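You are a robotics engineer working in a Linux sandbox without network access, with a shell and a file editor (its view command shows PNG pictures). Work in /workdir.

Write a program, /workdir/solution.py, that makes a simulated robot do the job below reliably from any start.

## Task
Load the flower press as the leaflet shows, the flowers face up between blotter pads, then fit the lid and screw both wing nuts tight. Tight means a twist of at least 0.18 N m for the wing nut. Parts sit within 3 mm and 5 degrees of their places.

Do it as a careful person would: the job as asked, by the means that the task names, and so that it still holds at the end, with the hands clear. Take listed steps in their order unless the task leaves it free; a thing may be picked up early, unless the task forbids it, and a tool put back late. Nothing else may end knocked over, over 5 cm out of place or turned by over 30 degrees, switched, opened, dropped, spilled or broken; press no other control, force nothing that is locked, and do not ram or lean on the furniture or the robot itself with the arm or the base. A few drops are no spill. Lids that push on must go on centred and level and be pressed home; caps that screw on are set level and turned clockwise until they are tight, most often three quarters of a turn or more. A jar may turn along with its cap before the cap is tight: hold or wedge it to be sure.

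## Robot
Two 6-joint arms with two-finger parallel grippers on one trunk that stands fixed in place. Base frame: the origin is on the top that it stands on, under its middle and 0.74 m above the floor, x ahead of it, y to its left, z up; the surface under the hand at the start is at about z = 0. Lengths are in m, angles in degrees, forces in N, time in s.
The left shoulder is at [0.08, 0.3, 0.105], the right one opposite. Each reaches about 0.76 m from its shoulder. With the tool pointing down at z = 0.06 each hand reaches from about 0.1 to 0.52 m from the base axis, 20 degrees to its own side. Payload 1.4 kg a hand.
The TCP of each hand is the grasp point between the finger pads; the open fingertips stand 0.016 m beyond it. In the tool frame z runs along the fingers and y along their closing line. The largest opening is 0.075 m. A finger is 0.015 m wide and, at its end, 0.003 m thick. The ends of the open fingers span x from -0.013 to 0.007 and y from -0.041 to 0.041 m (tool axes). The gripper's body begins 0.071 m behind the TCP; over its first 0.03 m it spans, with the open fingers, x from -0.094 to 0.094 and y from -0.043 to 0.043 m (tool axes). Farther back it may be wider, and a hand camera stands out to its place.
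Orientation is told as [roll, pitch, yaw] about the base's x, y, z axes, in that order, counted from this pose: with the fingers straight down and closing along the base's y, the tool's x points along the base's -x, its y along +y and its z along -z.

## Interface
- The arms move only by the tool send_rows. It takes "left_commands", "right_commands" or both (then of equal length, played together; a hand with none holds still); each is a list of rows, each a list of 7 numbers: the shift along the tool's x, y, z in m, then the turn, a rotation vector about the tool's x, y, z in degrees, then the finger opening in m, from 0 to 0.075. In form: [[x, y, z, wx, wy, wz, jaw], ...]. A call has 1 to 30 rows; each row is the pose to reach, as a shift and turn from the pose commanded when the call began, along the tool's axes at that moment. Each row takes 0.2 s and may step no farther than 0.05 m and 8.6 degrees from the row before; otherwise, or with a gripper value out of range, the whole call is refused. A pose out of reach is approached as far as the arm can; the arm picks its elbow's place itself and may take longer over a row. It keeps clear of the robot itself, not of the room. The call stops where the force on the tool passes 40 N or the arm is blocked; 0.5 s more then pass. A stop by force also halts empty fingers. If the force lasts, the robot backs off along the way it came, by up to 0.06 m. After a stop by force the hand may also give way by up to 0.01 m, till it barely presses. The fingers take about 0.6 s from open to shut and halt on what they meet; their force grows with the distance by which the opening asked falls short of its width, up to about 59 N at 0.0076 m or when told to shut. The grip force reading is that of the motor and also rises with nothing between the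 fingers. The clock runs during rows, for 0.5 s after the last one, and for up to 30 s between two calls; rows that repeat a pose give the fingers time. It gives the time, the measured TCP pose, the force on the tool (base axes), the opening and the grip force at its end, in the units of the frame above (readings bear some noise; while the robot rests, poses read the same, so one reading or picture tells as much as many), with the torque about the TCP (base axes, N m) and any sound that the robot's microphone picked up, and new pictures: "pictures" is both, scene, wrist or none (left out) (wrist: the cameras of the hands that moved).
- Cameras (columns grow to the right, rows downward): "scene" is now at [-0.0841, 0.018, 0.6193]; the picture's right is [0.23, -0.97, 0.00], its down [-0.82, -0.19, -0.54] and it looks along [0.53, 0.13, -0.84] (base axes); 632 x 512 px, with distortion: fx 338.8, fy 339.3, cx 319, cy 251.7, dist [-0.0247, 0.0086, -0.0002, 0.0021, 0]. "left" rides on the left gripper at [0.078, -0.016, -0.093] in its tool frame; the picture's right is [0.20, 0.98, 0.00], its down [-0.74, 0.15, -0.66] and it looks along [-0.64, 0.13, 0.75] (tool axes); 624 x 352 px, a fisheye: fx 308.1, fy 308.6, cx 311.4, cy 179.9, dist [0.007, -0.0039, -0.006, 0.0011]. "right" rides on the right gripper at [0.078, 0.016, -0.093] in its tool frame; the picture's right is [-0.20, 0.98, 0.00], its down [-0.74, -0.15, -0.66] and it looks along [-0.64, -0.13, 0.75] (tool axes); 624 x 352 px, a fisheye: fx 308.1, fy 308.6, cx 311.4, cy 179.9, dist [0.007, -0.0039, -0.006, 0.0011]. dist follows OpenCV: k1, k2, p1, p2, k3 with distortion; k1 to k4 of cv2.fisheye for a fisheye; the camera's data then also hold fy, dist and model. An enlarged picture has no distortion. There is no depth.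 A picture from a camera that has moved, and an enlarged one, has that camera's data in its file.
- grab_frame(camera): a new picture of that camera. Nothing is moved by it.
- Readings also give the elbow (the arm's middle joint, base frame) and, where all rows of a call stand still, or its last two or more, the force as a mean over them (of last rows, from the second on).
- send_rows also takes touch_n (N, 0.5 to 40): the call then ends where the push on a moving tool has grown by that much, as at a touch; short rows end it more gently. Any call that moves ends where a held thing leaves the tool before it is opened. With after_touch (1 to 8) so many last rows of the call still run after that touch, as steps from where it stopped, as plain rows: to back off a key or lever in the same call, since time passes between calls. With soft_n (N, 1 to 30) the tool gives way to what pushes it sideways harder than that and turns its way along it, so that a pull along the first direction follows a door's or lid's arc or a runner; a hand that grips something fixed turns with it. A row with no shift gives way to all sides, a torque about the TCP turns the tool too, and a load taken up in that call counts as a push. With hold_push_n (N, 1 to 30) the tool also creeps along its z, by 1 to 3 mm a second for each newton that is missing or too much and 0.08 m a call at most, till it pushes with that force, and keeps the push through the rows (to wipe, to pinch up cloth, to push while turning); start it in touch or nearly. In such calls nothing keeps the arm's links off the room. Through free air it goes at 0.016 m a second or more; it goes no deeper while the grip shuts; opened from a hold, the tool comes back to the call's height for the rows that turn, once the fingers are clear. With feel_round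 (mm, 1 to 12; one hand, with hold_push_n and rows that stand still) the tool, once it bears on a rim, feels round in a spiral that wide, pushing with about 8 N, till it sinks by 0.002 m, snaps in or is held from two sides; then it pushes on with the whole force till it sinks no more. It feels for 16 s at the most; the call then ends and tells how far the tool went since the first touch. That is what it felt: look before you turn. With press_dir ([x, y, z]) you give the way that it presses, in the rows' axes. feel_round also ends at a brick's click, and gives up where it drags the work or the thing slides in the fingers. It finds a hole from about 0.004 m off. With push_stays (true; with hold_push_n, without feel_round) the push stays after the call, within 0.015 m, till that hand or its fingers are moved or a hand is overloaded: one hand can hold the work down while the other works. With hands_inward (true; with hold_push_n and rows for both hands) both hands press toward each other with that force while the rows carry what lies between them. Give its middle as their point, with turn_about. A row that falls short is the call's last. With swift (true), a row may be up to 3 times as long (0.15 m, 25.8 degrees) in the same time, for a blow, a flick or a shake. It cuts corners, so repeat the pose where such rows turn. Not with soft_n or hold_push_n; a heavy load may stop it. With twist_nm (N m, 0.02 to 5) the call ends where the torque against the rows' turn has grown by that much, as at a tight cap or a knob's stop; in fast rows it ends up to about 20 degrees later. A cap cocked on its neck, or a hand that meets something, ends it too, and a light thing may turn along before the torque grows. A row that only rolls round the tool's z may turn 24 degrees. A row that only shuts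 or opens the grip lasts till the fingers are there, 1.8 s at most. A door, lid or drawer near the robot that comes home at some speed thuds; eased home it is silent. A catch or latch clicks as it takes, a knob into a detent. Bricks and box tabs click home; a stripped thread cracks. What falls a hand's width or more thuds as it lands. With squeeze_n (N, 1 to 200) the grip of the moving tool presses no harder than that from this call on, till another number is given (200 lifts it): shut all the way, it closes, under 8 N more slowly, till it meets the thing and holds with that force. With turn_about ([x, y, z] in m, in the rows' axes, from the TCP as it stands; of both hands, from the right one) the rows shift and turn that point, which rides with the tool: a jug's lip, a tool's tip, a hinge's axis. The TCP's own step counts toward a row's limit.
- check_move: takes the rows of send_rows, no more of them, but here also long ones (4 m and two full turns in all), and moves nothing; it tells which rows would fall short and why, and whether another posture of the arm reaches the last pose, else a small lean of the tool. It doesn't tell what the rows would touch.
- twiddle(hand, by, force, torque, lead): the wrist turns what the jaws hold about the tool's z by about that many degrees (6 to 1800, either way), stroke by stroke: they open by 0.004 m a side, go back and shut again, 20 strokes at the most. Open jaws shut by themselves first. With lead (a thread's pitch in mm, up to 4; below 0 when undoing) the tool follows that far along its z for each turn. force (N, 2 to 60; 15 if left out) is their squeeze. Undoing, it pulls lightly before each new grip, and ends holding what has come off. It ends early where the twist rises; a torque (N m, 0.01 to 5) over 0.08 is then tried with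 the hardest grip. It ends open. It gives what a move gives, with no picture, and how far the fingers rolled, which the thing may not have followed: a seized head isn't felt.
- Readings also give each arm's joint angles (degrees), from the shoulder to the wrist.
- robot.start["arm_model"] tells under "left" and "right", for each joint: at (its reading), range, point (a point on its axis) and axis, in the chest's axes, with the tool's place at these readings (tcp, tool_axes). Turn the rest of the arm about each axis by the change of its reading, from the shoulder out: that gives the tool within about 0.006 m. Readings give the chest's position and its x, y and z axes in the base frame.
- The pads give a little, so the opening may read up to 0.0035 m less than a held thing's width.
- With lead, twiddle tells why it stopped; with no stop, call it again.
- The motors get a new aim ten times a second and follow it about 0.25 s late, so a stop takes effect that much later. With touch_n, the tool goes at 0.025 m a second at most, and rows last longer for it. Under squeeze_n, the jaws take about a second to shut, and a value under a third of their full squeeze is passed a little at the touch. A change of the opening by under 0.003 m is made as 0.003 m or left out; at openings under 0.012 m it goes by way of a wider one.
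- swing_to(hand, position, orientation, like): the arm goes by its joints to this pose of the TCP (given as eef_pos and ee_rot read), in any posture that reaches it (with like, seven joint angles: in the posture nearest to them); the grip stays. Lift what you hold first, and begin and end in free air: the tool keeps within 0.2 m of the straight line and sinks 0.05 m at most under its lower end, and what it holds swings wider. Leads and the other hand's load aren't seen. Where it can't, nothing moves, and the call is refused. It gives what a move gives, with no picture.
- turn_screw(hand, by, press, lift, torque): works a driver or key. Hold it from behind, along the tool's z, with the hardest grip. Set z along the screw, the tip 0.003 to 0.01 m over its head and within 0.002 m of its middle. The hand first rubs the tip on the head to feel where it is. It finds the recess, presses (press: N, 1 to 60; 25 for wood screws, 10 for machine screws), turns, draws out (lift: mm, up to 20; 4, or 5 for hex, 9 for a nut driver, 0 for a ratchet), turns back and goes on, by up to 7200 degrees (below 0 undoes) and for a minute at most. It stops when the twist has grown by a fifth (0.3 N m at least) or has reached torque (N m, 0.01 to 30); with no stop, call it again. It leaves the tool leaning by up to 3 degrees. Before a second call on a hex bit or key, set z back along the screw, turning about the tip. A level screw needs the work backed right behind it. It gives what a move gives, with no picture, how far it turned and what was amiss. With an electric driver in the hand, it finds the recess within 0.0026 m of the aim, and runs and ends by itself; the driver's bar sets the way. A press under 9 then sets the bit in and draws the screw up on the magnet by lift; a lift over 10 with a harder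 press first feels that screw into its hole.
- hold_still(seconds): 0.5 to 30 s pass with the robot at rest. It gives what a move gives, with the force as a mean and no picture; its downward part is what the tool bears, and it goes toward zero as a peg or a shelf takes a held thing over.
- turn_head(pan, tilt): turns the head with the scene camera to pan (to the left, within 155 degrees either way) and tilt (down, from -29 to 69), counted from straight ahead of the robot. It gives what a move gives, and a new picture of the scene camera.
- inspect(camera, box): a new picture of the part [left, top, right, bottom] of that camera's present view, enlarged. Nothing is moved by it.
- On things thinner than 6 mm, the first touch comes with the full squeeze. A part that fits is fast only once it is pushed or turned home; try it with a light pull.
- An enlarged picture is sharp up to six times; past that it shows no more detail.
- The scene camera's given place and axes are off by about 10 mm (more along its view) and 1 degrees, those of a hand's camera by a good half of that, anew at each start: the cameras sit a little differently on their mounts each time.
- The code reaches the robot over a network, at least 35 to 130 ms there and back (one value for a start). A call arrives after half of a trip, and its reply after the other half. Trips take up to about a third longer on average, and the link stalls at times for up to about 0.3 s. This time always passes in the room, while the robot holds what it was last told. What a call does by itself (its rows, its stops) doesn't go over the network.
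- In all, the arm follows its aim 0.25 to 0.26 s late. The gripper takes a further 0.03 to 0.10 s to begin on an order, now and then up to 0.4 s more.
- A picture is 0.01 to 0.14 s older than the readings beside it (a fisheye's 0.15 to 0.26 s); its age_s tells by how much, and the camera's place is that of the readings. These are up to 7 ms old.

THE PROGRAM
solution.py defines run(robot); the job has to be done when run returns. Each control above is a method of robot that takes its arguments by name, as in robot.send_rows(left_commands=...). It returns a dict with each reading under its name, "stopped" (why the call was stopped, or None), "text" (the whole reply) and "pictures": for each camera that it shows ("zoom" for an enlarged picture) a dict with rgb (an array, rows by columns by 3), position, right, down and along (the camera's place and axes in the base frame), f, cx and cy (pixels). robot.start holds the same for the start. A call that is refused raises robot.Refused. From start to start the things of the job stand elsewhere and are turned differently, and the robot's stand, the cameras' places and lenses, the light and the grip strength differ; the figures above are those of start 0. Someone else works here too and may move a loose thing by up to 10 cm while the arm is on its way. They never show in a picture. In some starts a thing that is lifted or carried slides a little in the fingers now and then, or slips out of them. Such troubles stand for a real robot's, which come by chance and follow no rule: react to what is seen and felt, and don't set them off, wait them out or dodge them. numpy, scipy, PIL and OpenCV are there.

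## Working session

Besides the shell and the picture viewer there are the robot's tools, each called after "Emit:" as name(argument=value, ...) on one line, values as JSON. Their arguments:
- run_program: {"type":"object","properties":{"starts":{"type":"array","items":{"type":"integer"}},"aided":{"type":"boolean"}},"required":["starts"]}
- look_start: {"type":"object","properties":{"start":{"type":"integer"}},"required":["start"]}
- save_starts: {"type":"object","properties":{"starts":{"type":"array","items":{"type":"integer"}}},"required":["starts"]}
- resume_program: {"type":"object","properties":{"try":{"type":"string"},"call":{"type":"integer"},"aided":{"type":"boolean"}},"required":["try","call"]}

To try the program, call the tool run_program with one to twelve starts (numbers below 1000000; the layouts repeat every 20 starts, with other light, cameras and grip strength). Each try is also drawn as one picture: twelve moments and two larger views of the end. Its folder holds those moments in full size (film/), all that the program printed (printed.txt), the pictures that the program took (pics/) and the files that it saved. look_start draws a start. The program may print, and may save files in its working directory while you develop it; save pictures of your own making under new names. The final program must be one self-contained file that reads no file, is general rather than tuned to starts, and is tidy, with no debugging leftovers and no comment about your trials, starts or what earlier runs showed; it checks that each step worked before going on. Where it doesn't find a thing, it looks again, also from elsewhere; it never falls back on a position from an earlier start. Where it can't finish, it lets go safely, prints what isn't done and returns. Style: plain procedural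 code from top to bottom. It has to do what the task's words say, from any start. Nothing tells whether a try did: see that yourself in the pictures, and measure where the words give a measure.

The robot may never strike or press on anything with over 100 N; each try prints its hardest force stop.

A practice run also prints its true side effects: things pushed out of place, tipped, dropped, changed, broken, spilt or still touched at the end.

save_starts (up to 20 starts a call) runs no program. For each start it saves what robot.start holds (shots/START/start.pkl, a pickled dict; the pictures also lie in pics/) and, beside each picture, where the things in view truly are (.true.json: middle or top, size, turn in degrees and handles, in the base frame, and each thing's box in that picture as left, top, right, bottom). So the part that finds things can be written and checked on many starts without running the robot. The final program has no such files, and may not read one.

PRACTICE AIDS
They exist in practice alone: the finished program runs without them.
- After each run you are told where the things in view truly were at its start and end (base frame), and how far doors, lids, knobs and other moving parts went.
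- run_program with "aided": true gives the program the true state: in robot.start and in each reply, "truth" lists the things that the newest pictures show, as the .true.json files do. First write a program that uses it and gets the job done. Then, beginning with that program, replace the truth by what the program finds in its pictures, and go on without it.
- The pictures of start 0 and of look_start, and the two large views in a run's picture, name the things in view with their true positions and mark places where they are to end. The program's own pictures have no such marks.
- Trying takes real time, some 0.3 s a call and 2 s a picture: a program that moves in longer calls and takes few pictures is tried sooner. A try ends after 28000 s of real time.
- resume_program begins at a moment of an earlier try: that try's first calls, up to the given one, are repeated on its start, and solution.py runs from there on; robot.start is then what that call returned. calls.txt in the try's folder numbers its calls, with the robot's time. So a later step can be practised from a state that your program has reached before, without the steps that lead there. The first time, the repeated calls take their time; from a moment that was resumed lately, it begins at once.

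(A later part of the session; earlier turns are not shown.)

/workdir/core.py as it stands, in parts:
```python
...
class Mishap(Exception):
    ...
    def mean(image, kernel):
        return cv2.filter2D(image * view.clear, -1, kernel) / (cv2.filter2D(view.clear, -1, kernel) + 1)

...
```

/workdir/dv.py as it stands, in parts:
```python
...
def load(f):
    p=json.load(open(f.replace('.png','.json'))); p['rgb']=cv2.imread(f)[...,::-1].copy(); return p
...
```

View /workdir/tmp/a.png

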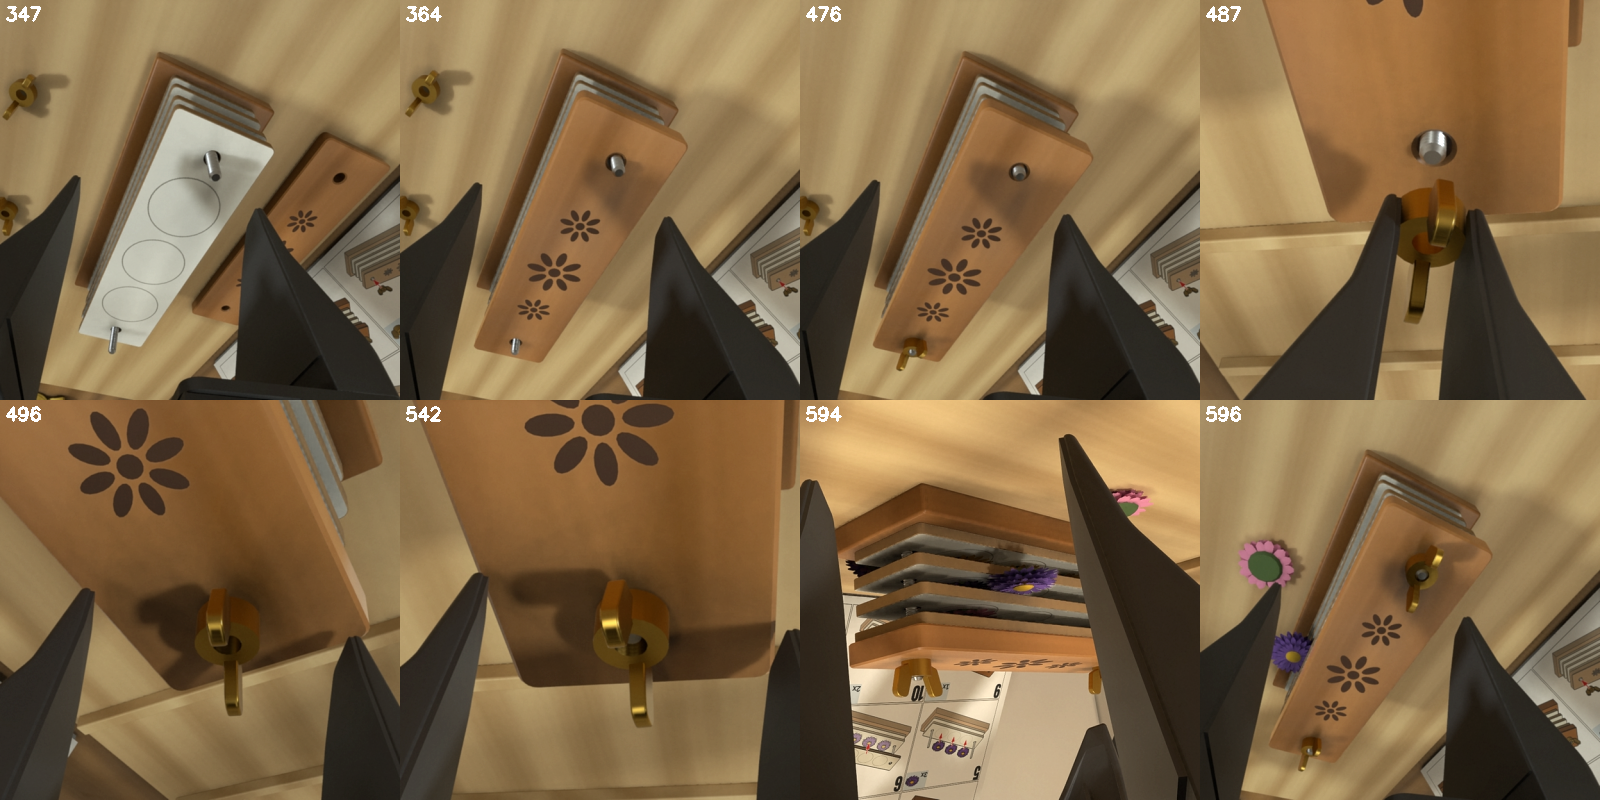

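```bash
cd /workdir && cat > tmp/t13.py <<'E'
import pickle,sys,numpy as np
L=pickle.load(open('runs/%s/log.pkl'%sys.argv[1],'rb'))
a,b=int(sys.argv[2]),int(sys.argv[3])
last=None
for i,e in enumerate(L):
    r=e[-1] if isinstance(e,(tuple,list)) else e
    if i==0: print(type(e), [type(x) for x in e] if isinstance(e,(tuple,list)) else list(e.keys()))
    if not a<=i+1<=b: continue
    if isinstance(e,dict): r=e.get('reply',e)
    tr=r.get('truth')
    if not tr: continue
    tr=tr['things'] if isinstance(tr,dict) else tr
    s=' '.join('%s(%d,%d,%d t%s)'%(t['name'].replace('press ','')[:4],*(np.array(t['centre'])*1000),t.get('tilt')) for t in tr if any(k in t['name'] for k in ('head','lid','nut','base','pad')))
    if s!=last: print(i+1,s[:260])
    last=s
E
python3 tmp/t13.py 034_start13 440 596 | cut -c1-240 | head -70
```

```text
<class 'tuple'> [<class 'int'>, <class 'str'>, <class 'dict'>, <class 'dict'>]
440 base(326,120,52 t0) blot(327,119,72 t0) yell(326,167,34 t0) yell(325,121,34 t0) yell(325,74,34 t0) blot(326,119,57 t0) purp(325,73,49 t0) purp(327,168,49 t0) purp(326,120,49 t0) blot(326,120,42 t0) pink(326,121,64 t0) pink(326,71,64 t0)
445 base(326,120,52 t0) blot(327,119,72 t0) yell(326,167,34 t0) yell(325,121,34 t0) yell(325,74,34 t0) blot(326,119,57 t0) purp(325,73,49 t0) purp(327,168,49 t0) purp(326,120,49 t0) blot(326,120,42 t0) pink(326,121,64 t0) pink(326,71,64 t0)
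446 base(326,119,52 t0) blot(327,119,72 t0) yell(327,167,35 t0) yell(325,121,35 t0) yell(326,73,35 t0) blot(327,118,57 t0) purp(325,72,49 t0) purp(327,168,49 t0) purp(326,120,49 t0) blot(326,120,42 t0) pink(326,121,64 t0) pink(326,71,64 t0)
447 base(326,119,52 t0) blot(327,119,72 t0) yell(327,167,34 t0) yell(325,121,34 t0) yell(326,73,34 t0) blot(327,118,57 t0) purp(325,72,49 t0) purp(327,168,49 t0) purp(326,120,49 t0) blot(326,120,42 t0) pink(326,121,64 t0) pink(326,71,64 t0)
453 base(326,119,52 t0) blot(327,119,72 t0) yell(327,167,34 t0) yell(325,121,34 t0) yell(326,73,34 t0) blot(327,118,57 t0) purp(325,72,49 t0) purp(327,168,49 t0) purp(326,120,49 t0) blot(326,120,42 t0) pink(326,121,64 t0) pink(326,71,64 t0)
454 base(326,119,52 t0) blot(327,119,72 t0) yell(327,167,34 t0) yell(325,121,34 t0) yell(326,73,34 t0) blot(327,118,57 t0) purp(325,72,49 t0) purp(327,168,49 t0) purp(326,120,49 t0) blot(326,120,42 t0) pink(326,121,64 t0) pink(326,71,64 t0)
463 base(326,120,52 t0) blot(327,119,72 t0) yell(327,167,34 t0) yell(325,121,34 t0) yell(326,74,34 t0) blot(327,118,57 t0) purp(325,73,49 t0) purp(327,168,49 t0) purp(326,120,49 t0) blot(326,120,42 t0) pink(326,121,64 t0) pink(326,71,64 t0)
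464 base(326,119,52 t0) blot(327,118,72 t0) yell(327,167,35 t0) yell(325,121,34 t0) yell(326,73,34 t0) blot(327,118,57 t0) purp(325,72,49 t0) purp(327,168,50 t0) purp(326,120,49 t0) blot(327,120,42 t0) pink(326,121,64 t0) pink(326,71,64 t0)
465 base(326,119,52 t0) blot(327,119,72 t0) yell(327,167,35 t0) yell(325,121,34 t0) yell(326,73,34 t0) blot(327,118,57 t0) purp(325,72,49 t0) purp(327,168,50 t0) purp(326,120,49 t0) blot(327,120,42 t0) pink(326,121,64 t0) pink(326,71,64 t0)
471 base(326,119,52 t0) blot(327,118,72 t0) yell(327,167,35 t0) yell(326,121,34 t0) yell(326,73,34 t0) blot(327,118,57 t0) purp(325,72,49 t0) purp(327,168,50 t0) purp(326,120,49 t0) blot(327,120,42 t0) pink(326,120,64 t0) pink(326,71,64 t0)
472 base(326,119,52 t0) blot(328,119,74 t2) yell(327,167,35 t0) yell(325,121,35 t0) yell(326,73,34 t0) blot(327,119,57 t1) purp(325,73,49 t0) purp(328,167,50 t0) purp(327,120,50 t0) blot(327,120,42 t0) pink(327,121,65 t1) pink(326,71,65 t2)
473 base(326,119,52 t0) blot(328,119,74 t2) yell(327,167,35 t0) yell(325,121,35 t0) yell(326,73,34 t0) blot(327,119,57 t0) purp(325,73,49 t0) purp(328,167,50 t0) purp(327,120,50 t0) blot(327,120,42 t0) pink(327,121,65 t0) pink(326,71,65 t2)
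474 base(326,119,52 t0) blot(328,119,74 t2) yell(327,167,35 t0) yell(325,121,35 t0) yell(326,74,34 t0) blot(327,119,57 t0) purp(325,73,49 t0) purp(328,166,50 t0) purp(327,120,50 t0) blot(327,120,42 t0) pink(327,121,65 t0) pink(326,72,65 t2)
484 base(326,119,52 t0) blot(328,119,74 t2) yell(327,167,35 t0) yell(325,121,35 t0) yell(326,74,34 t0) blot(327,119,57 t1) purp(325,73,49 t0) purp(328,166,50 t0) purp(327,120,50 t0) blot(326,120,42 t0) pink(327,121,65 t1) pink(326,72,65 t2)
485 base(326,119,52 t0) blot(328,119,74 t2) yell(327,167,35 t0) yell(325,121,35 t0) yell(326,74,34 t0) blot(327,119,57 t0) purp(325,73,49 t0) purp(328,166,50 t0) purp(327,120,50 t0) blot(326,120,42 t0) pink(327,121,65 t0) pink(326,72,65 t2)
490 base(326,120,52 t0) blot(327,120,74 t2) yell(326,167,35 t0) yell(325,122,35 t0) yell(325,74,35 t0) blot(327,120,57 t0) purp(325,74,50 t0) purp(328,166,50 t0) purp(327,120,50 t0) blot(326,121,42 t0) pink(326,121,65 t0) pink(326,72,65 t2)
491 base(326,120,52 t0) blot(327,120,74 t2) yell(326,167,35 t0) yell(325,122,35 t0) yell(325,74,35 t0) blot(327,120,57 t0) purp(325,74,50 t0) purp(328,166,50 t0) purp(327,120,50 t0) blot(326,121,42 t0) pink(326,121,65 t1) pink(326,72,65 t2)
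492 base(326,120,52 t0) blot(327,120,73 t1) yell(326,167,35 t0) yell(325,122,35 t0) yell(325,74,34 t0) blot(326,120,57 t1) purp(325,74,49 t1) purp(329,161,50 t1) purp(326,120,50 t1) blot(326,121,42 t1) pink(326,119,65 t1) pink(326,73,64 t1)
493 base(326,120,52 t0) blot(327,120,74 t2) yell(326,167,35 t0) yell(325,122,35 t0) yell(325,74,34 t0) blot(326,120,57 t0) purp(325,74,49 t0) purp(330,161,50 t0) purp(326,120,50 t0) blot(326,121,42 t0) pink(325,119,65 t0) pink(326,73,65 t2)
494 base(326,120,52 t0) blot(327,120,73 t1) yell(326,167,35 t0) yell(325,122,35 t0) yell(325,74,34 t0) blot(326,120,57 t1) purp(325,74,49 t1) purp(330,161,50 t1) purp(326,119,50 t1) blot(326,121,42 t1) pink(325,119,65 t1) pink(326,73,64 t1)
499 base(326,120,52 t0) blot(327,120,74 t2) yell(326,167,35 t0) yell(325,122,35 t0) yell(325,74,34 t0) blot(327,120,57 t1) purp(325,74,49 t0) purp(330,160,50 t0) purp(327,119,50 t0) blot(326,121,42 t0) pink(326,119,65 t1) pink(326,73,65 t1)
500 base(326,120,52 t0) blot(327,120,73 t1) yell(326,167,35 t0) yell(325,122,35 t0) yell(325,74,34 t0) blot(326,120,57 t1) purp(324,74,49 t1) purp(330,155,50 t1) purp(326,118,50 t1) blot(326,121,42 t1) pink(324,115,65 t1) pink(325,73,64 t1)
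501 base(326,120,52 t0) blot(327,120,74 t2) yell(326,167,35 t0) yell(325,122,34 t0) yell(325,74,34 t0) blot(326,120,57 t0) purp(324,74,49 t0) purp(330,155,50 t0) purp(326,118,49 t0) blot(326,121,42 t0) pink(324,115,65 t0) pink(325,73,65 t2)
502 base(326,120,52 t0) blot(327,120,73 t1) yell(326,167,35 t0) yell(325,122,35 t0) yell(325,74,34 t0) blot(326,120,57 t1) purp(324,74,49 t1) purp(330,155,50 t1) purp(326,117,50 t1) blot(326,121,42 t1) pink(324,114,65 t1) pink(325,73,64 t1)
505 base(326,120,52 t0) blot(327,121,74 t2) yell(327,167,35 t0) yell(325,122,35 t0) yell(325,75,34 t0) blot(327,121,57 t0) purp(325,74,49 t0) purp(331,155,50 t0) purp(327,118,49 t0) blot(326,121,42 t0) pink(324,114,65 t0) pink(325,73,65 t2)
506 base(326,120,52 t0) blot(326,121,74 t2) yell(326,167,35 t0) yell(325,122,35 t0) yell(325,75,34 t0) blot(326,121,57 t1) purp(324,74,49 t0) purp(331,153,50 t0) purp(326,116,50 t0) blot(325,121,42 t0) pink(323,112,65 t1) pink(325,73,65 t2)
507 base(326,120,52 t0) blot(326,121,74 t2) yell(326,167,35 t0) yell(325,122,34 t0) yell(325,75,34 t0) blot(326,121,58 t1) purp(324,74,49 t1) purp(331,152,50 t0) purp(326,115,50 t0) blot(325,121,42 t0) pink(323,111,65 t1) pink(325,73,65 t2)
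508 base(326,120,52 t0) blot(326,121,74 t2) yell(326,167,35 t0) yell(325,122,35 t0) yell(325,75,34 t0) blot(326,121,58 t1) purp(324,74,49 t1) purp(331,152,50 t0) purp(326,115,50 t0) blot(325,121,42 t0) pink(323,111,65 t1) pink(325,73,65 t2)
515 base(326,120,52 t0) blot(326,121,74 t2) yell(326,167,35 t0) yell(325,122,35 t0) yell(325,75,34 t0) blot(326,121,58 t1) purp(324,74,49 t1) purp(330,151,50 t0) purp(325,114,50 t0) blot(325,121,42 t0) pink(323,111,65 t1) pink(325,73,65 t2)
516 base(325,120,52 t0) blot(326,121,73 t2) yell(325,167,34 t0) yell(324,122,34 t0) yell(325,75,34 t0) blot(326,121,58 t1) purp(324,75,49 t1) purp(331,148,50 t0) purp(324,111,50 t0) blot(325,121,42 t0) pink(322,111,65 t1) pink(324,74,65 t1)
517 base(325,120,52 t0) blot(326,121,73 t2) yell(325,167,34 t0) yell(324,122,34 t0) yell(325,75,34 t0) blot(326,121,58 t1) purp(324,75,49 t1) purp(331,148,50 t0) purp(324,111,50 t0) blot(325,121,42 t0) pink(321,111,65 t1) pink(324,74,65 t1)
518 base(325,120,52 t0) blot(326,121,73 t2) yell(325,167,34 t0) yell(324,122,34 t0) yell(325,75,34 t0) blot(325,121,58 t1) purp(324,75,49 t1) purp(332,148,50 t0) purp(324,111,50 t0) blot(325,121,42 t0) pink(320,111,65 t1) pink(324,74,65 t2)
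523 base(325,120,52 t0) blot(326,121,73 t2) yell(325,167,34 t0) yell(324,122,34 t0) yell(324,75,34 t0) blot(325,121,58 t1) purp(324,75,49 t0) purp(332,148,50 t0) purp(324,111,50 t0) blot(325,121,42 t0) pink(319,111,65 t1) pink(324,74,65 t2)
524 base(325,120,52 t0) blot(326,121,73 t2) yell(326,167,35 t0) yell(325,122,35 t0) yell(325,75,35 t0) blot(326,121,58 t1) purp(324,75,49 t1) purp(345,142,50 t0) purp(324,111,50 t0) blot(325,121,42 t0) pink(306,107,65 t1) pink(324,74,65 t1)
525 base(325,120,52 t0) blot(326,121,73 t2) yell(326,167,34 t0) yell(325,122,34 t0) yell(325,75,34 t0) blot(326,121,58 t1) purp(324,75,49 t1) purp(347,140,50 t1) purp(324,111,50 t0) blot(325,121,42 t0) pink(301,103,65 t1) pink(324,74,64 t1)
526 base(325,120,52 t0) blot(326,121,73 t2) yell(326,167,34 t0) yell(325,122,34 t0) yell(325,75,34 t0) blot(326,121,58 t1) purp(324,74,49 t1) purp(354,108,50 t1) purp(317,111,50 t0) blot(325,121,42 t0) pink(293,94,65 t1) pink(324,73,64 t1) 
527 base(325,120,52 t0) blot(326,121,73 t2) yell(326,167,34 t0) yell(325,122,34 t0) yell(325,75,34 t0) blot(326,121,58 t1) purp(324,74,49 t1) purp(353,97,50 t1) purp(318,111,50 t1) blot(325,121,42 t1) pink(292,94,65 t1) pink(324,73,64 t1) p
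528 base(325,120,52 t0) blot(326,121,73 t2) yell(326,167,34 t0) yell(325,122,34 t0) yell(325,75,34 t0) blot(326,121,58 t1) purp(324,74,49 t1) purp(353,96,50 t1) purp(318,111,50 t1) blot(325,121,42 t1) pink(292,94,65 t1) pink(324,73,64 t1) p
529 base(325,120,52 t0) blot(326,120,73 t2) yell(326,167,34 t0) yell(325,122,34 t0) yell(325,75,35 t0) blot(326,121,58 t1) purp(324,74,49 t1) purp(357,90,50 t1) purp(321,111,50 t0) blot(325,121,42 t1) pink(292,93,65 t1) pink(324,73,64 t1) p
530 base(325,120,52 t0) blot(326,120,73 t2) yell(326,167,34 t0) yell(325,122,34 t0) yell(325,75,35 t0) blot(326,121,58 t1) purp(324,74,49 t1) purp(357,90,50 t1) purp(322,111,50 t1) blot(325,121,43 t1) pink(292,93,65 t2) pink(324,73,64 t1) p
531 base(325,120,52 t0) blot(326,120,73 t2) yell(326,167,34 t0) yell(325,122,34 t0) yell(325,75,34 t0) blot(326,121,58 t1) purp(324,74,49 t1) purp(357,90,50 t1) purp(322,111,50 t1) blot(325,121,42 t1) pink(292,93,65 t1) pink(324,73,64 t1) p
535 base(325,120,52 t0) blot(326,120,73 t2) yell(326,167,34 t0) yell(325,122,34 t0) yell(325,75,35 t0) blot(326,121,58 t1) purp(324,74,49 t1) purp(357,89,50 t1) purp(322,111,50 t1) blot(325,121,42 t1) pink(292,92,65 t2) pink(324,73,64 t1) p
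536 base(325,119,52 t0) blot(326,120,73 t1) yell(326,167,34 t0) yell(325,121,34 t0) yell(324,74,34 t0) blot(326,120,58 t1) purp(323,73,49 t1) purp(360,67,49 t1) purp(317,110,50 t1) blot(325,121,42 t0) pink(296,97,65 t1) pink(324,72,64 t1) p
537 base(325,119,52 t0) blot(326,119,73 t1) yell(326,167,34 t0) yell(325,121,34 t0) yell(324,74,34 t0) blot(326,120,58 t1) purp(323,73,49 t1) purp(361,66,49 t1) purp(315,110,50 t1) blot(325,121,42 t1) pink(299,100,65 t1) pink(324,72,64 t1) 
538 base(325,119,52 t0) blot(326,119,73 t1) yell(326,167,34 t0) yell(325,121,34 t0) yell(324,74,34 t0) blot(326,120,58 t1) purp(324,73,49 t1) purp(362,64,49 t1) purp(298,105,50 t1) blot(325,121,42 t1) pink(306,111,65 t1) pink(324,72,64 t1) 
539 base(325,119,52 t0) blot(326,119,73 t1) yell(326,167,34 t0) yell(325,121,34 t0) yell(324,74,35 t0) blot(326,120,58 t1) purp(323,73,49 t1) purp(362,64,49 t1) purp(294,104,50 t1) blot(325,120,42 t1) pink(308,112,65 t1) pink(324,72,64 t1) 
540 base(325,119,52 t0) blot(326,119,73 t1) yell(326,167,34 t0) yell(325,121,34 t0) yell(324,74,34 t0) blot(326,120,58 t1) purp(324,73,49 t1) purp(362,64,49 t1) purp(294,104,50 t1) blot(325,121,42 t1) pink(308,112,65 t1) pink(324,72,64 t1) 
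541 base(325,119,52 t0) blot(326,119,73 t1) yell(326,167,34 t0) yell(325,121,34 t0) yell(324,74,35 t0) blot(326,120,58 t1) purp(324,73,49 t1) purp(362,63,49 t1) purp(292,106,50 t1) blot(325,121,42 t1) pink(312,115,65 t1) pink(324,72,64 t1) 
542 base(325,119,52 t0) blot(326,119,73 t1) yell(326,167,34 t0) yell(325,121,34 t0) yell(324,74,34 t0) blot(326,120,58 t1) purp(324,73,49 t1) purp(362,63,49 t1) purp(292,106,50 t1) blot(325,121,42 t1) pink(312,115,65 t1) pink(324,72,64 t1) 
543 base(325,119,52 t0) blot(326,119,73 t1) yell(326,167,34 t0) yell(324,121,34 t0) yell(324,75,34 t0) blot(326,121,58 t1) purp(323,73,49 t1) purp(362,63,49 t1) purp(292,107,50 t1) blot(325,121,42 t1) pink(315,117,65 t1) pink(324,72,64 t1) 
544 base(325,119,52 t0) blot(326,120,73 t1) yell(326,167,34 t0) yell(325,122,34 t0) yell(324,75,34 t0) blot(326,121,58 t1) purp(323,73,49 t1) purp(364,58,49 t0) purp(294,146,50 t1) blot(325,121,42 t1) pink(336,134,65 t1) pink(324,72,64 t1) 
545 base(325,119,52 t0) blot(326,119,73 t1) yell(326,167,34 t0) yell(325,122,34 t0) yell(324,75,34 t0) blot(326,121,58 t1) purp(323,73,49 t1) purp(364,57,49 t0) purp(295,139,50 t2) blot(325,121,42 t1) pink(339,134,65 t1) pink(324,72,64 t1) 
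546 base(325,119,52 t0) blot(326,119,73 t1) yell(326,167,34 t0) yell(325,122,34 t0) yell(324,75,34 t0) blot(326,121,58 t1) purp(323,73,49 t1) purp(364,56,49 t0) purp(294,121,50 t1) blot(325,121,42 t1) pink(364,129,64 t5) pink(324,72,64 t1) 
547 base(325,119,52 t0) blot(326,119,73 t1) yell(326,167,34 t0) yell(325,122,34 t0) yell(324,75,34 t0) blot(326,121,58 t1) purp(323,73,49 t1) purp(364,56,49 t0) purp(294,120,50 t2) blot(325,121,42 t1) pink(370,130,25 t58) pink(324,72,64 t1)
548 base(325,119,52 t0) blot(326,119,73 t1) yell(326,167,34 t0) yell(325,122,34 t0) yell(324,75,34 t0) blot(326,121,58 t1) purp(323,73,49 t1) purp(364,56,49 t0) purp(294,121,50 t2) blot(325,121,42 t1) pink(370,130,25 t58) pink(324,72,64 t1)
549 base(325,119,52 t0) blot(326,119,73 t1) yell(326,167,34 t0) yell(325,122,34 t0) yell(324,75,34 t0) blot(326,121,58 t1) purp(323,73,49 t1) purp(364,56,49 t0) purp(294,121,50 t1) blot(325,121,42 t1) pink(370,130,25 t58) pink(324,72,64 t1)
551 base(325,119,52 t0) blot(326,119,73 t1) yell(326,167,34 t0) yell(325,122,34 t0) yell(324,75,34 t0) blot(326,121,58 t1) purp(323,73,49 t1) purp(365,56,49 t0) purp(295,118,50 t1) blot(325,121,42 t1) pink(370,130,25 t58) pink(324,72,64 t1)
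552 base(325,119,52 t0) blot(326,119,73 t1) yell(326,167,35 t0) yell(325,122,35 t0) yell(324,75,35 t0) blot(326,121,58 t1) purp(323,73,50 t1) purp(369,51,25 t56) purp(292,126,50 t3) blot(325,121,43 t1) pink(371,131,25 t56) pink(324,72,64 t1
553 base(325,119,52 t0) blot(326,119,73 t1) yell(326,167,34 t0) yell(325,122,34 t0) yell(324,75,34 t0) blot(326,121,58 t1) purp(323,73,49 t1) purp(369,51,25 t56) purp(295,123,50 t1) blot(325,121,42 t1) pink(370,131,25 t55) pink(324,72,64 t1
554 base(325,119,52 t0) blot(326,119,73 t1) yell(326,167,34 t0) yell(325,122,34 t0) yell(324,75,34 t0) blot(326,121,58 t1) purp(323,72,49 t1) purp(369,51,25 t55) purp(295,98,50 t1) blot(325,121,42 t1) pink(370,131,25 t55) pink(324,72,64 t1)
557 base(325,120,52 t0) blot(326,119,73 t1) yell(326,167,34 t0) yell(325,122,34 t0) yell(324,75,34 t0) blot(326,121,58 t1) purp(323,73,49 t1) purp(369,51,25 t55) purp(294,97,50 t1) blot(325,121,42 t1) pink(370,131,25 t55) pink(324,72,64 t1)
558 base(325,119,52 t0) blot(325,119,72 t1) yell(326,167,35 t0) yell(324,122,35 t0) yell(324,75,34 t0) blot(325,121,57 t1) purp(323,72,49 t1) purp(369,51,24 t51) purp(288,87,49 t1) blot(325,121,42 t1) pink(371,131,24 t51) pink(324,72,64 t1)
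559 base(325,119,52 t0) blot(325,119,72 t1) yell(326,167,34 t0) yell(324,122,34 t0) yell(324,75,34 t0) blot(325,121,57 t1) purp(323,72,49 t1) purp(369,51,24 t51) purp(289,87,50 t1) blot(325,121,42 t1) pink(371,131,24 t51) pink(324,72,64 t1)
560 base(325,119,52 t0) blot(325,119,72 t1) yell(326,167,34 t0) yell(324,122,34 t0) yell(324,75,34 t0) blot(325,121,57 t1) purp(323,72,49 t1) purp(369,51,24 t51) purp(289,88,49 t1) blot(325,121,42 t0) pink(371,131,24 t51) pink(324,72,64 t1)
565 base(325,120,52 t0) blot(325,119,72 t1) yell(326,167,34 t0) yell(324,122,34 t0) yell(324,75,34 t0) blot(325,121,57 t1) purp(323,72,49 t1) purp(369,51,24 t51) purp(289,88,50 t1) blot(325,121,42 t0) pink(371,131,24 t51) pink(323,72,64 t1)
566 base(324,119,52 t0) blot(325,119,72 t1) yell(326,167,34 t0) yell(324,122,34 t0) yell(323,75,34 t0) blot(325,121,57 t1) purp(322,72,49 t0) purp(369,50,24 t49) purp(288,88,50 t1) blot(324,121,42 t0) pink(371,131,24 t50) pink(323,72,64 t1)
567 base(324,119,52 t0) blot(325,119,72 t1) yell(326,167,34 t0) yell(324,121,34 t0) yell(323,75,34 t0) blot(325,121,57 t1) purp(322,72,49 t1) purp(369,50,24 t49) purp(289,88,50 t1) blot(324,121,42 t0) pink(371,131,24 t50) pink(323,72,64 t1)
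568 base(324,119,52 t0) blot(325,119,72 t1) yell(326,167,34 t0) yell(324,122,34 t0) yell(323,75,34 t0) blot(325,121,57 t1) purp(322,72,49 t0) purp(369,50,24 t49) purp(289,88,50 t1) blot(324,121,42 t0) pink(371,131,24 t50) pink(323,72,64 t1)
571 base(324,120,52 t0) blot(325,119,72 t1) yell(326,167,34 t0) yell(324,122,34 t0) yell(323,75,34 t0) blot(325,121,57 t1) purp(322,73,49 t0) purp(369,50,24 t49) purp(289,89,50 t1) blot(324,121,42 t0) pink(371,131,24 t49) pink(323,72,64 t1)
```

View /workdir/runs/034_start13/film.png

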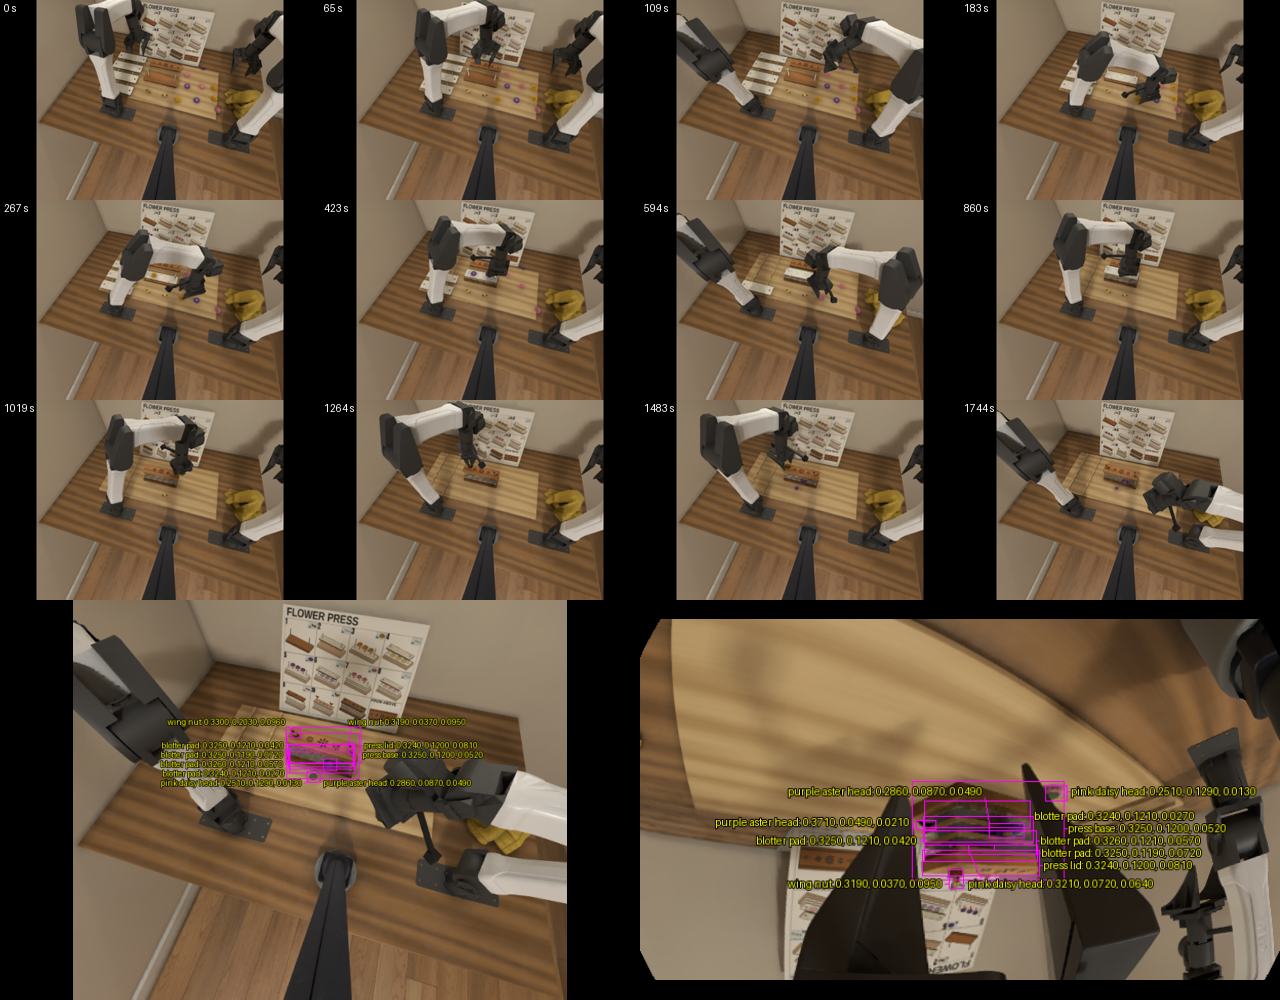

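```bash
cd /workdir && cat > tmp/nz.py <<'E'
import pickle,sys,re,glob,numpy as np
for d in sorted(glob.glob('runs/034_*'))+sorted(glob.glob('runs/029_*')):
    txt=open(d+'/dbg.txt').read()
    if 'SCREW' not in txt: continue
    L=pickle.load(open(d+'/log.pkl','rb'))
    tr={}
    for e in L:
        t=e[3].get('truth') if isinstance(e[3],dict) else None
        if t: tr[e[0]]=t['things'] if isinstance(t,dict) else t
    side=None; errs={1:[],-1:[]}; tight={}; first={}
    lines=txt.split('\n'); top=None; slopes=[]
    lidz=[]
    for ln in lines:
        m=re.match(r'\[(\d+) \d+s\] (.*)',ln)
        if not m: continue
        c,s=int(m.group(1)),m.group(2)
        if s.startswith('SCREW'): side=int(s.split()[1])
        if s.startswith('on top lid'): top=86+float(re.findall(r'-?\d+\.\d*',s.split('[')[1])[2])
        if s.startswith('lid ') and 'slope' in s: slopes.append(float(s.split()[-1]))
        if s.startswith('turned'):
            f=s.split(); z=float(f[4]); first.setdefault(side,z)
            xy=np.array([float(x) for x in re.findall(r'-?\d+\.\d*',s.split('[')[-1])][:2])/1000
            for cc in (c-1,c-2,c-3):
                n=[t for t in tr.get(cc,[]) if 'nut' in t['name'] and np.hypot(*(np.array(t['centre'][:2])-xy))<0.03 and t['centre'][2]>0.08]
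                if n and z<92.5: errs[side].append(n[0]['centre'][2]*1000-9-z); break
            tight[side]=z
    print(d[5:],'top %.1f'%(top or 0),' | '.join('%+d first %.1f err %+.2f (n%d) last %.1f'%(k,first.get(k,0),np.mean(errs[k]) if errs[k] else 9,len(errs[k]),tight.get(k,0)) for k in (1,-1)),'slopes',np.round(slopes,1).tolist()[:14])
E
python3 tmp/nz.py | cut -c1-220; for d in runs/034_*; do echo $d $(grep "TRUE end" $d/dbg.txt | cut -d' ' -f9- | cut -c1-200); done
```

```text
034_start10 top 86.0 +1 first 91.6 err -0.11 (n14) last 85.3 | -1 first 92.7 err +9.00 (n0) last 85.8 slopes [-0.3, -0.0, 0.1, -0.8, -0.1, -0.6, -0.2, -0.7, -0.6]
034_start11 top 87.3 +1 first 92.4 err -0.86 (n15) last 85.8 | -1 first 92.6 err +9.00 (n0) last 86.1 slopes [0.2, -0.6, -0.5, -0.4, -0.4, -0.9, -1.0, -0.6, -1.0, -0.5, -0.9, -0.9]
034_start13 top 86.5 +1 first 93.2 err -1.54 (n12) last 86.7 | -1 first 92.8 err +9.00 (n0) last 86.8 slopes [-0.1, -6.2, -1.5, -1.5, -0.8, -1.0]
034_start15 top 86.4 +1 first 91.4 err +0.05 (n13) last 85.5 | -1 first 93.3 err +9.00 (n0) last 85.9 slopes [-0.4, -0.7, 0.3, -0.0, 0.5, -0.0, 0.5, -0.2, -0.4]
034_start16 top 86.8 +1 first 91.7 err -0.28 (n15) last 85.2 | -1 first 92.8 err +9.00 (n0) last 85.9 slopes [-0.0, -0.8, -0.6, -0.7, -0.7, -1.2, -0.5, -1.0, -0.4, -1.2, -1.0]
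034_start18 top 86.7 +1 first 91.6 err -0.24 (n14) last 85.3 | -1 first 92.5 err +9.00 (n0) last 85.5 slopes [-0.9, -0.6, -0.9, -0.6, -0.8, -1.4, -1.1, -1.8, -1.2, -1.5, -1.3, -1.1]
034_start19 top 86.4 +1 first 91.2 err +0.25 (n14) last 84.8 | -1 first 92.0 err +9.00 (n0) last 85.0 slopes [-0.0, -0.0, 0.1, 0.3, 0.3, 0.1, 0.1, -0.6, -0.2, -0.6, -0.1, -0.2, 0.0]
034_start3 top 86.9 +1 first 91.2 err +0.39 (n14) last 85.2 | -1 first 92.9 err +9.00 (n0) last 85.8 slopes [-0.3, -0.3, -0.2, -0.5, -0.3, -0.3, 0.3, 0.1, 0.8, 0.2, -0.2, 0.2]
034_start6 top 86.2 +1 first 92.7 err +9.00 (n0) last 85.9 | -1 first 92.3 err -0.62 (n13) last 86.4 slopes [-0.6, -1.6, 0.0, -0.3, -0.4, -0.7, -0.7]
034_start7 top 86.1 +1 first 91.6 err -0.04 (n14) last 85.6 | -1 first 93.2 err +9.00 (n0) last 85.4 slopes [-0.1, -0.3, -0.2, -0.2, 0.1, -0.5, -0.2, -0.8, -0.4]
029_start0 top 87.1 +1 first 91.9 err -0.35 (n17) last 85.1 | -1 first 92.7 err +9.00 (n0) last 85.5 slopes [-0.8, -0.3, -0.2, -0.2, -0.4, -0.9, -0.4, -1.1, -0.6, -0.9, -1.1]
029_start1 top 87.1 +1 first 92.0 err -0.27 (n15) last 85.7 | -1 first 92.7 err +9.00 (n0) last 85.6 slopes [-0.4, -0.6, -0.9, -0.6, -0.6, -0.5, -0.1, -0.8, -0.2, -0.4]
029_start12 top 87.5 +1 first 92.6 err -0.93 (n14) last 86.4 | -1 first 92.4 err +9.00 (n0) last 85.2 slopes [-0.9, -0.9, -0.7, -1.9, -2.0, -1.9, -1.7, -1.3, -0.6, -1.1, -1.0]
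029_start17 top 87.0 +1 first 95.9 err +9.00 (n0) last 95.9 | -1 first 0.0 err +9.00 (n0) last 0.0 slopes [-0.2]
029_start18 top 89.8 +1 first 91.6 err -0.29 (n12) last 86.2 | -1 first 92.7 err +9.00 (n0) last 85.7 slopes [-2.0, -1.7, -2.9, -2.7, -3.7, -3.0, -3.8, -2.4, -1.6, -2.5, -1.7, -1.8, -1.3, -1.2]
029_start2 top 87.7 +1 first 91.5 err -0.14 (n14) last 85.5 | -1 first 92.6 err +9.00 (n0) last 85.5 slopes [-0.5, -0.7, -1.1, -1.6, -1.9, -1.1, 0.9, -0.2, 0.2, -0.4, -0.0, -0.7, -0.3, -1.4]
029_start4 top 86.9 +1 first 90.8 err +0.83 (n15) last 84.6 | -1 first 92.3 err +9.00 (n0) last 84.6 slopes [-0.6, 0.0, 0.3, 0.4, 0.2, 0.3, 0.3, 0.4, 0.5, -0.1, -0.4, 0.0, -0.2, 1.0]
029_start5 top 89.6 +1 first 91.4 err -0.08 (n11) last 86.4 | -1 first 93.1 err +9.00 (n0) last 86.1 slopes [-2.5, -1.2, -1.3, -1.4, -3.0, -2.5, -2.9, -1.6, -1.4, -2.6, -0.4, -0.2, -0.2, -0.8]
029_start6 top 87.3 +1 first 93.4 err +9.00 (n0) last 93.1 | -1 first 0.0 err +9.00 (n0) last 0.0 slopes [-1.6]
029_start7 top 86.7 +1 first 91.9 err -0.25 (n10) last 87.4 | -1 first 0.0 err +9.00 (n0) last 0.0 slopes [-0.4, -0.3]
029_start9 top 88.7 +1 first 91.4 err +0.11 (n14) last 85.2 | -1 first 92.3 err +9.00 (n0) last 85.6 slopes [-0.8, -0.5, -0.5, -0.4, -0.3, -0.2, -0.1, -0.1, -0.2, 0.2, -0.2, -0.2, -1.9, -1.6]
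runs/034_start10 -93.0 [0,1 z27] ye-49,0 ye0,0 ye47,0 [0,1 z42] pu-47,1 pu-1,1 pu48,2 [-1,0 z56] pi-49,0 pi1,0 pi47,0 [0,1 z71] [0,1 z80] NUT1 z95 302
runs/034_start11 -89.0 [0,0 z27] ye-48,1 ye-2,0 ye47,0 [1,0 z42] pu-47,0 pu-1,1 pu49,0 [1,1 z56] pi-46,0 pi0,1 pi49,2 [2,1 z71] [1,1 z80] NUT1 z94 257
runs/034_start13 -94.0 pi-4,-74t180 pi-12,49t39 pu68,51t37 [-1,-1 z27] ye-47,0 ye-2,-1 ye45,-1 [-1,0 z42] pu36,-37 pu47,-2 [-1,1 z57] pi48,-1 [1,0 z72] [0,-1 z81] NUT1 z95 306
runs/034_start14 -89.0 NUT-1 z17 339 [3,114 z14] pu147,-19 pi166,102 pu211,-112 pi261,64 pi293,-114 pu352,139 [-241,-130 z19] [-240,-46 z19] [1,1 z27] ye-49,2 ye1,1 ye49,2 [0,1 z42]
runs/034_start15 -93.0 [0,-1 z27] ye-49,0 ye0,-1 ye47,-1 [2,0 z42] pu-47,-1 pu1,0 pu48,0 [1,0 z56] pi-47,0 pi1,0 pi49,0 [1,-1 z71] [1,-1 z80] NUT1 z95 124
runs/034_start16 -93.0 [0,0 z27] ye-50,-1 ye0,0 ye46,-1 [1,1 z42] pu-47,1 pu0,0 pu47,-2 [-1,1 z56] pi-50,0 pi-1,1 pi46,1 [-1,1 z71] [-1,2 z80] NUT1 z95 86
runs/034_start18 -93.0 [0,1 z27] ye-49,1 ye0,1 ye47,0 [-1,0 z42] pu-48,-1 pu-1,0 pu46,0 [-1,0 z56] pi-48,0 pi-2,1 pi47,-1 [-1,1 z71] [1,2 z80] NUT1 z95 308
runs/034_start19 -95.0 [1,1 z27] ye-48,1 ye0,0 ye48,0 [1,0 z42] pu-49,1 pu0,0 pu47,1 [0,2 z56] pi-48,2 pi0,2 pi47,2 [-1,1 z71] [1,2 z80] NUT1 z95 302
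runs/034_start3 -92.0 [-1,-1 z27] ye-49,-1 ye-2,-1 ye47,-2 [1,1 z42] pu-48,0 pu1,0 pu47,0 [0,0 z56] pi-48,-1 pi1,1 pi48,0 [1,-1 z71] [-1,-1 z80] NUT1 z95 77
runs/034_start6 106.0 [1,0 z27] ye-48,-1 ye0,0 ye48,0 [1,1 z42] pu-47,0 pu1,2 pu49,0 [1,0 z57] pi-47,0 pi0,-1 pi48,-1 [2,-2 z71] [2,-1 z80] NUT-1 z95 320
runs/034_start7 -93.0 [0,-1 z27] ye-49,-4 ye-1,-2 ye50,-1 [1,-1 z42] pu-48,-3 pu1,-2 pu48,-1 [1,0 z56] pi-48,0 pi0,0 pi48,0 [1,1 z71] [-1,1 z80] NUT1 z95 119
runs/034_start8 -90.0 ye324,164t21 pu361,76t19 NUT-1 z17 340 [0,112 z14] pu165,-10 pi169,75 ye224,52 pi237,-5 pu261,151 pi303,48 [-240,-136 z19] [-240,-52 z19] [-240,32 z19] [1,1 z27] ye-48,1
```

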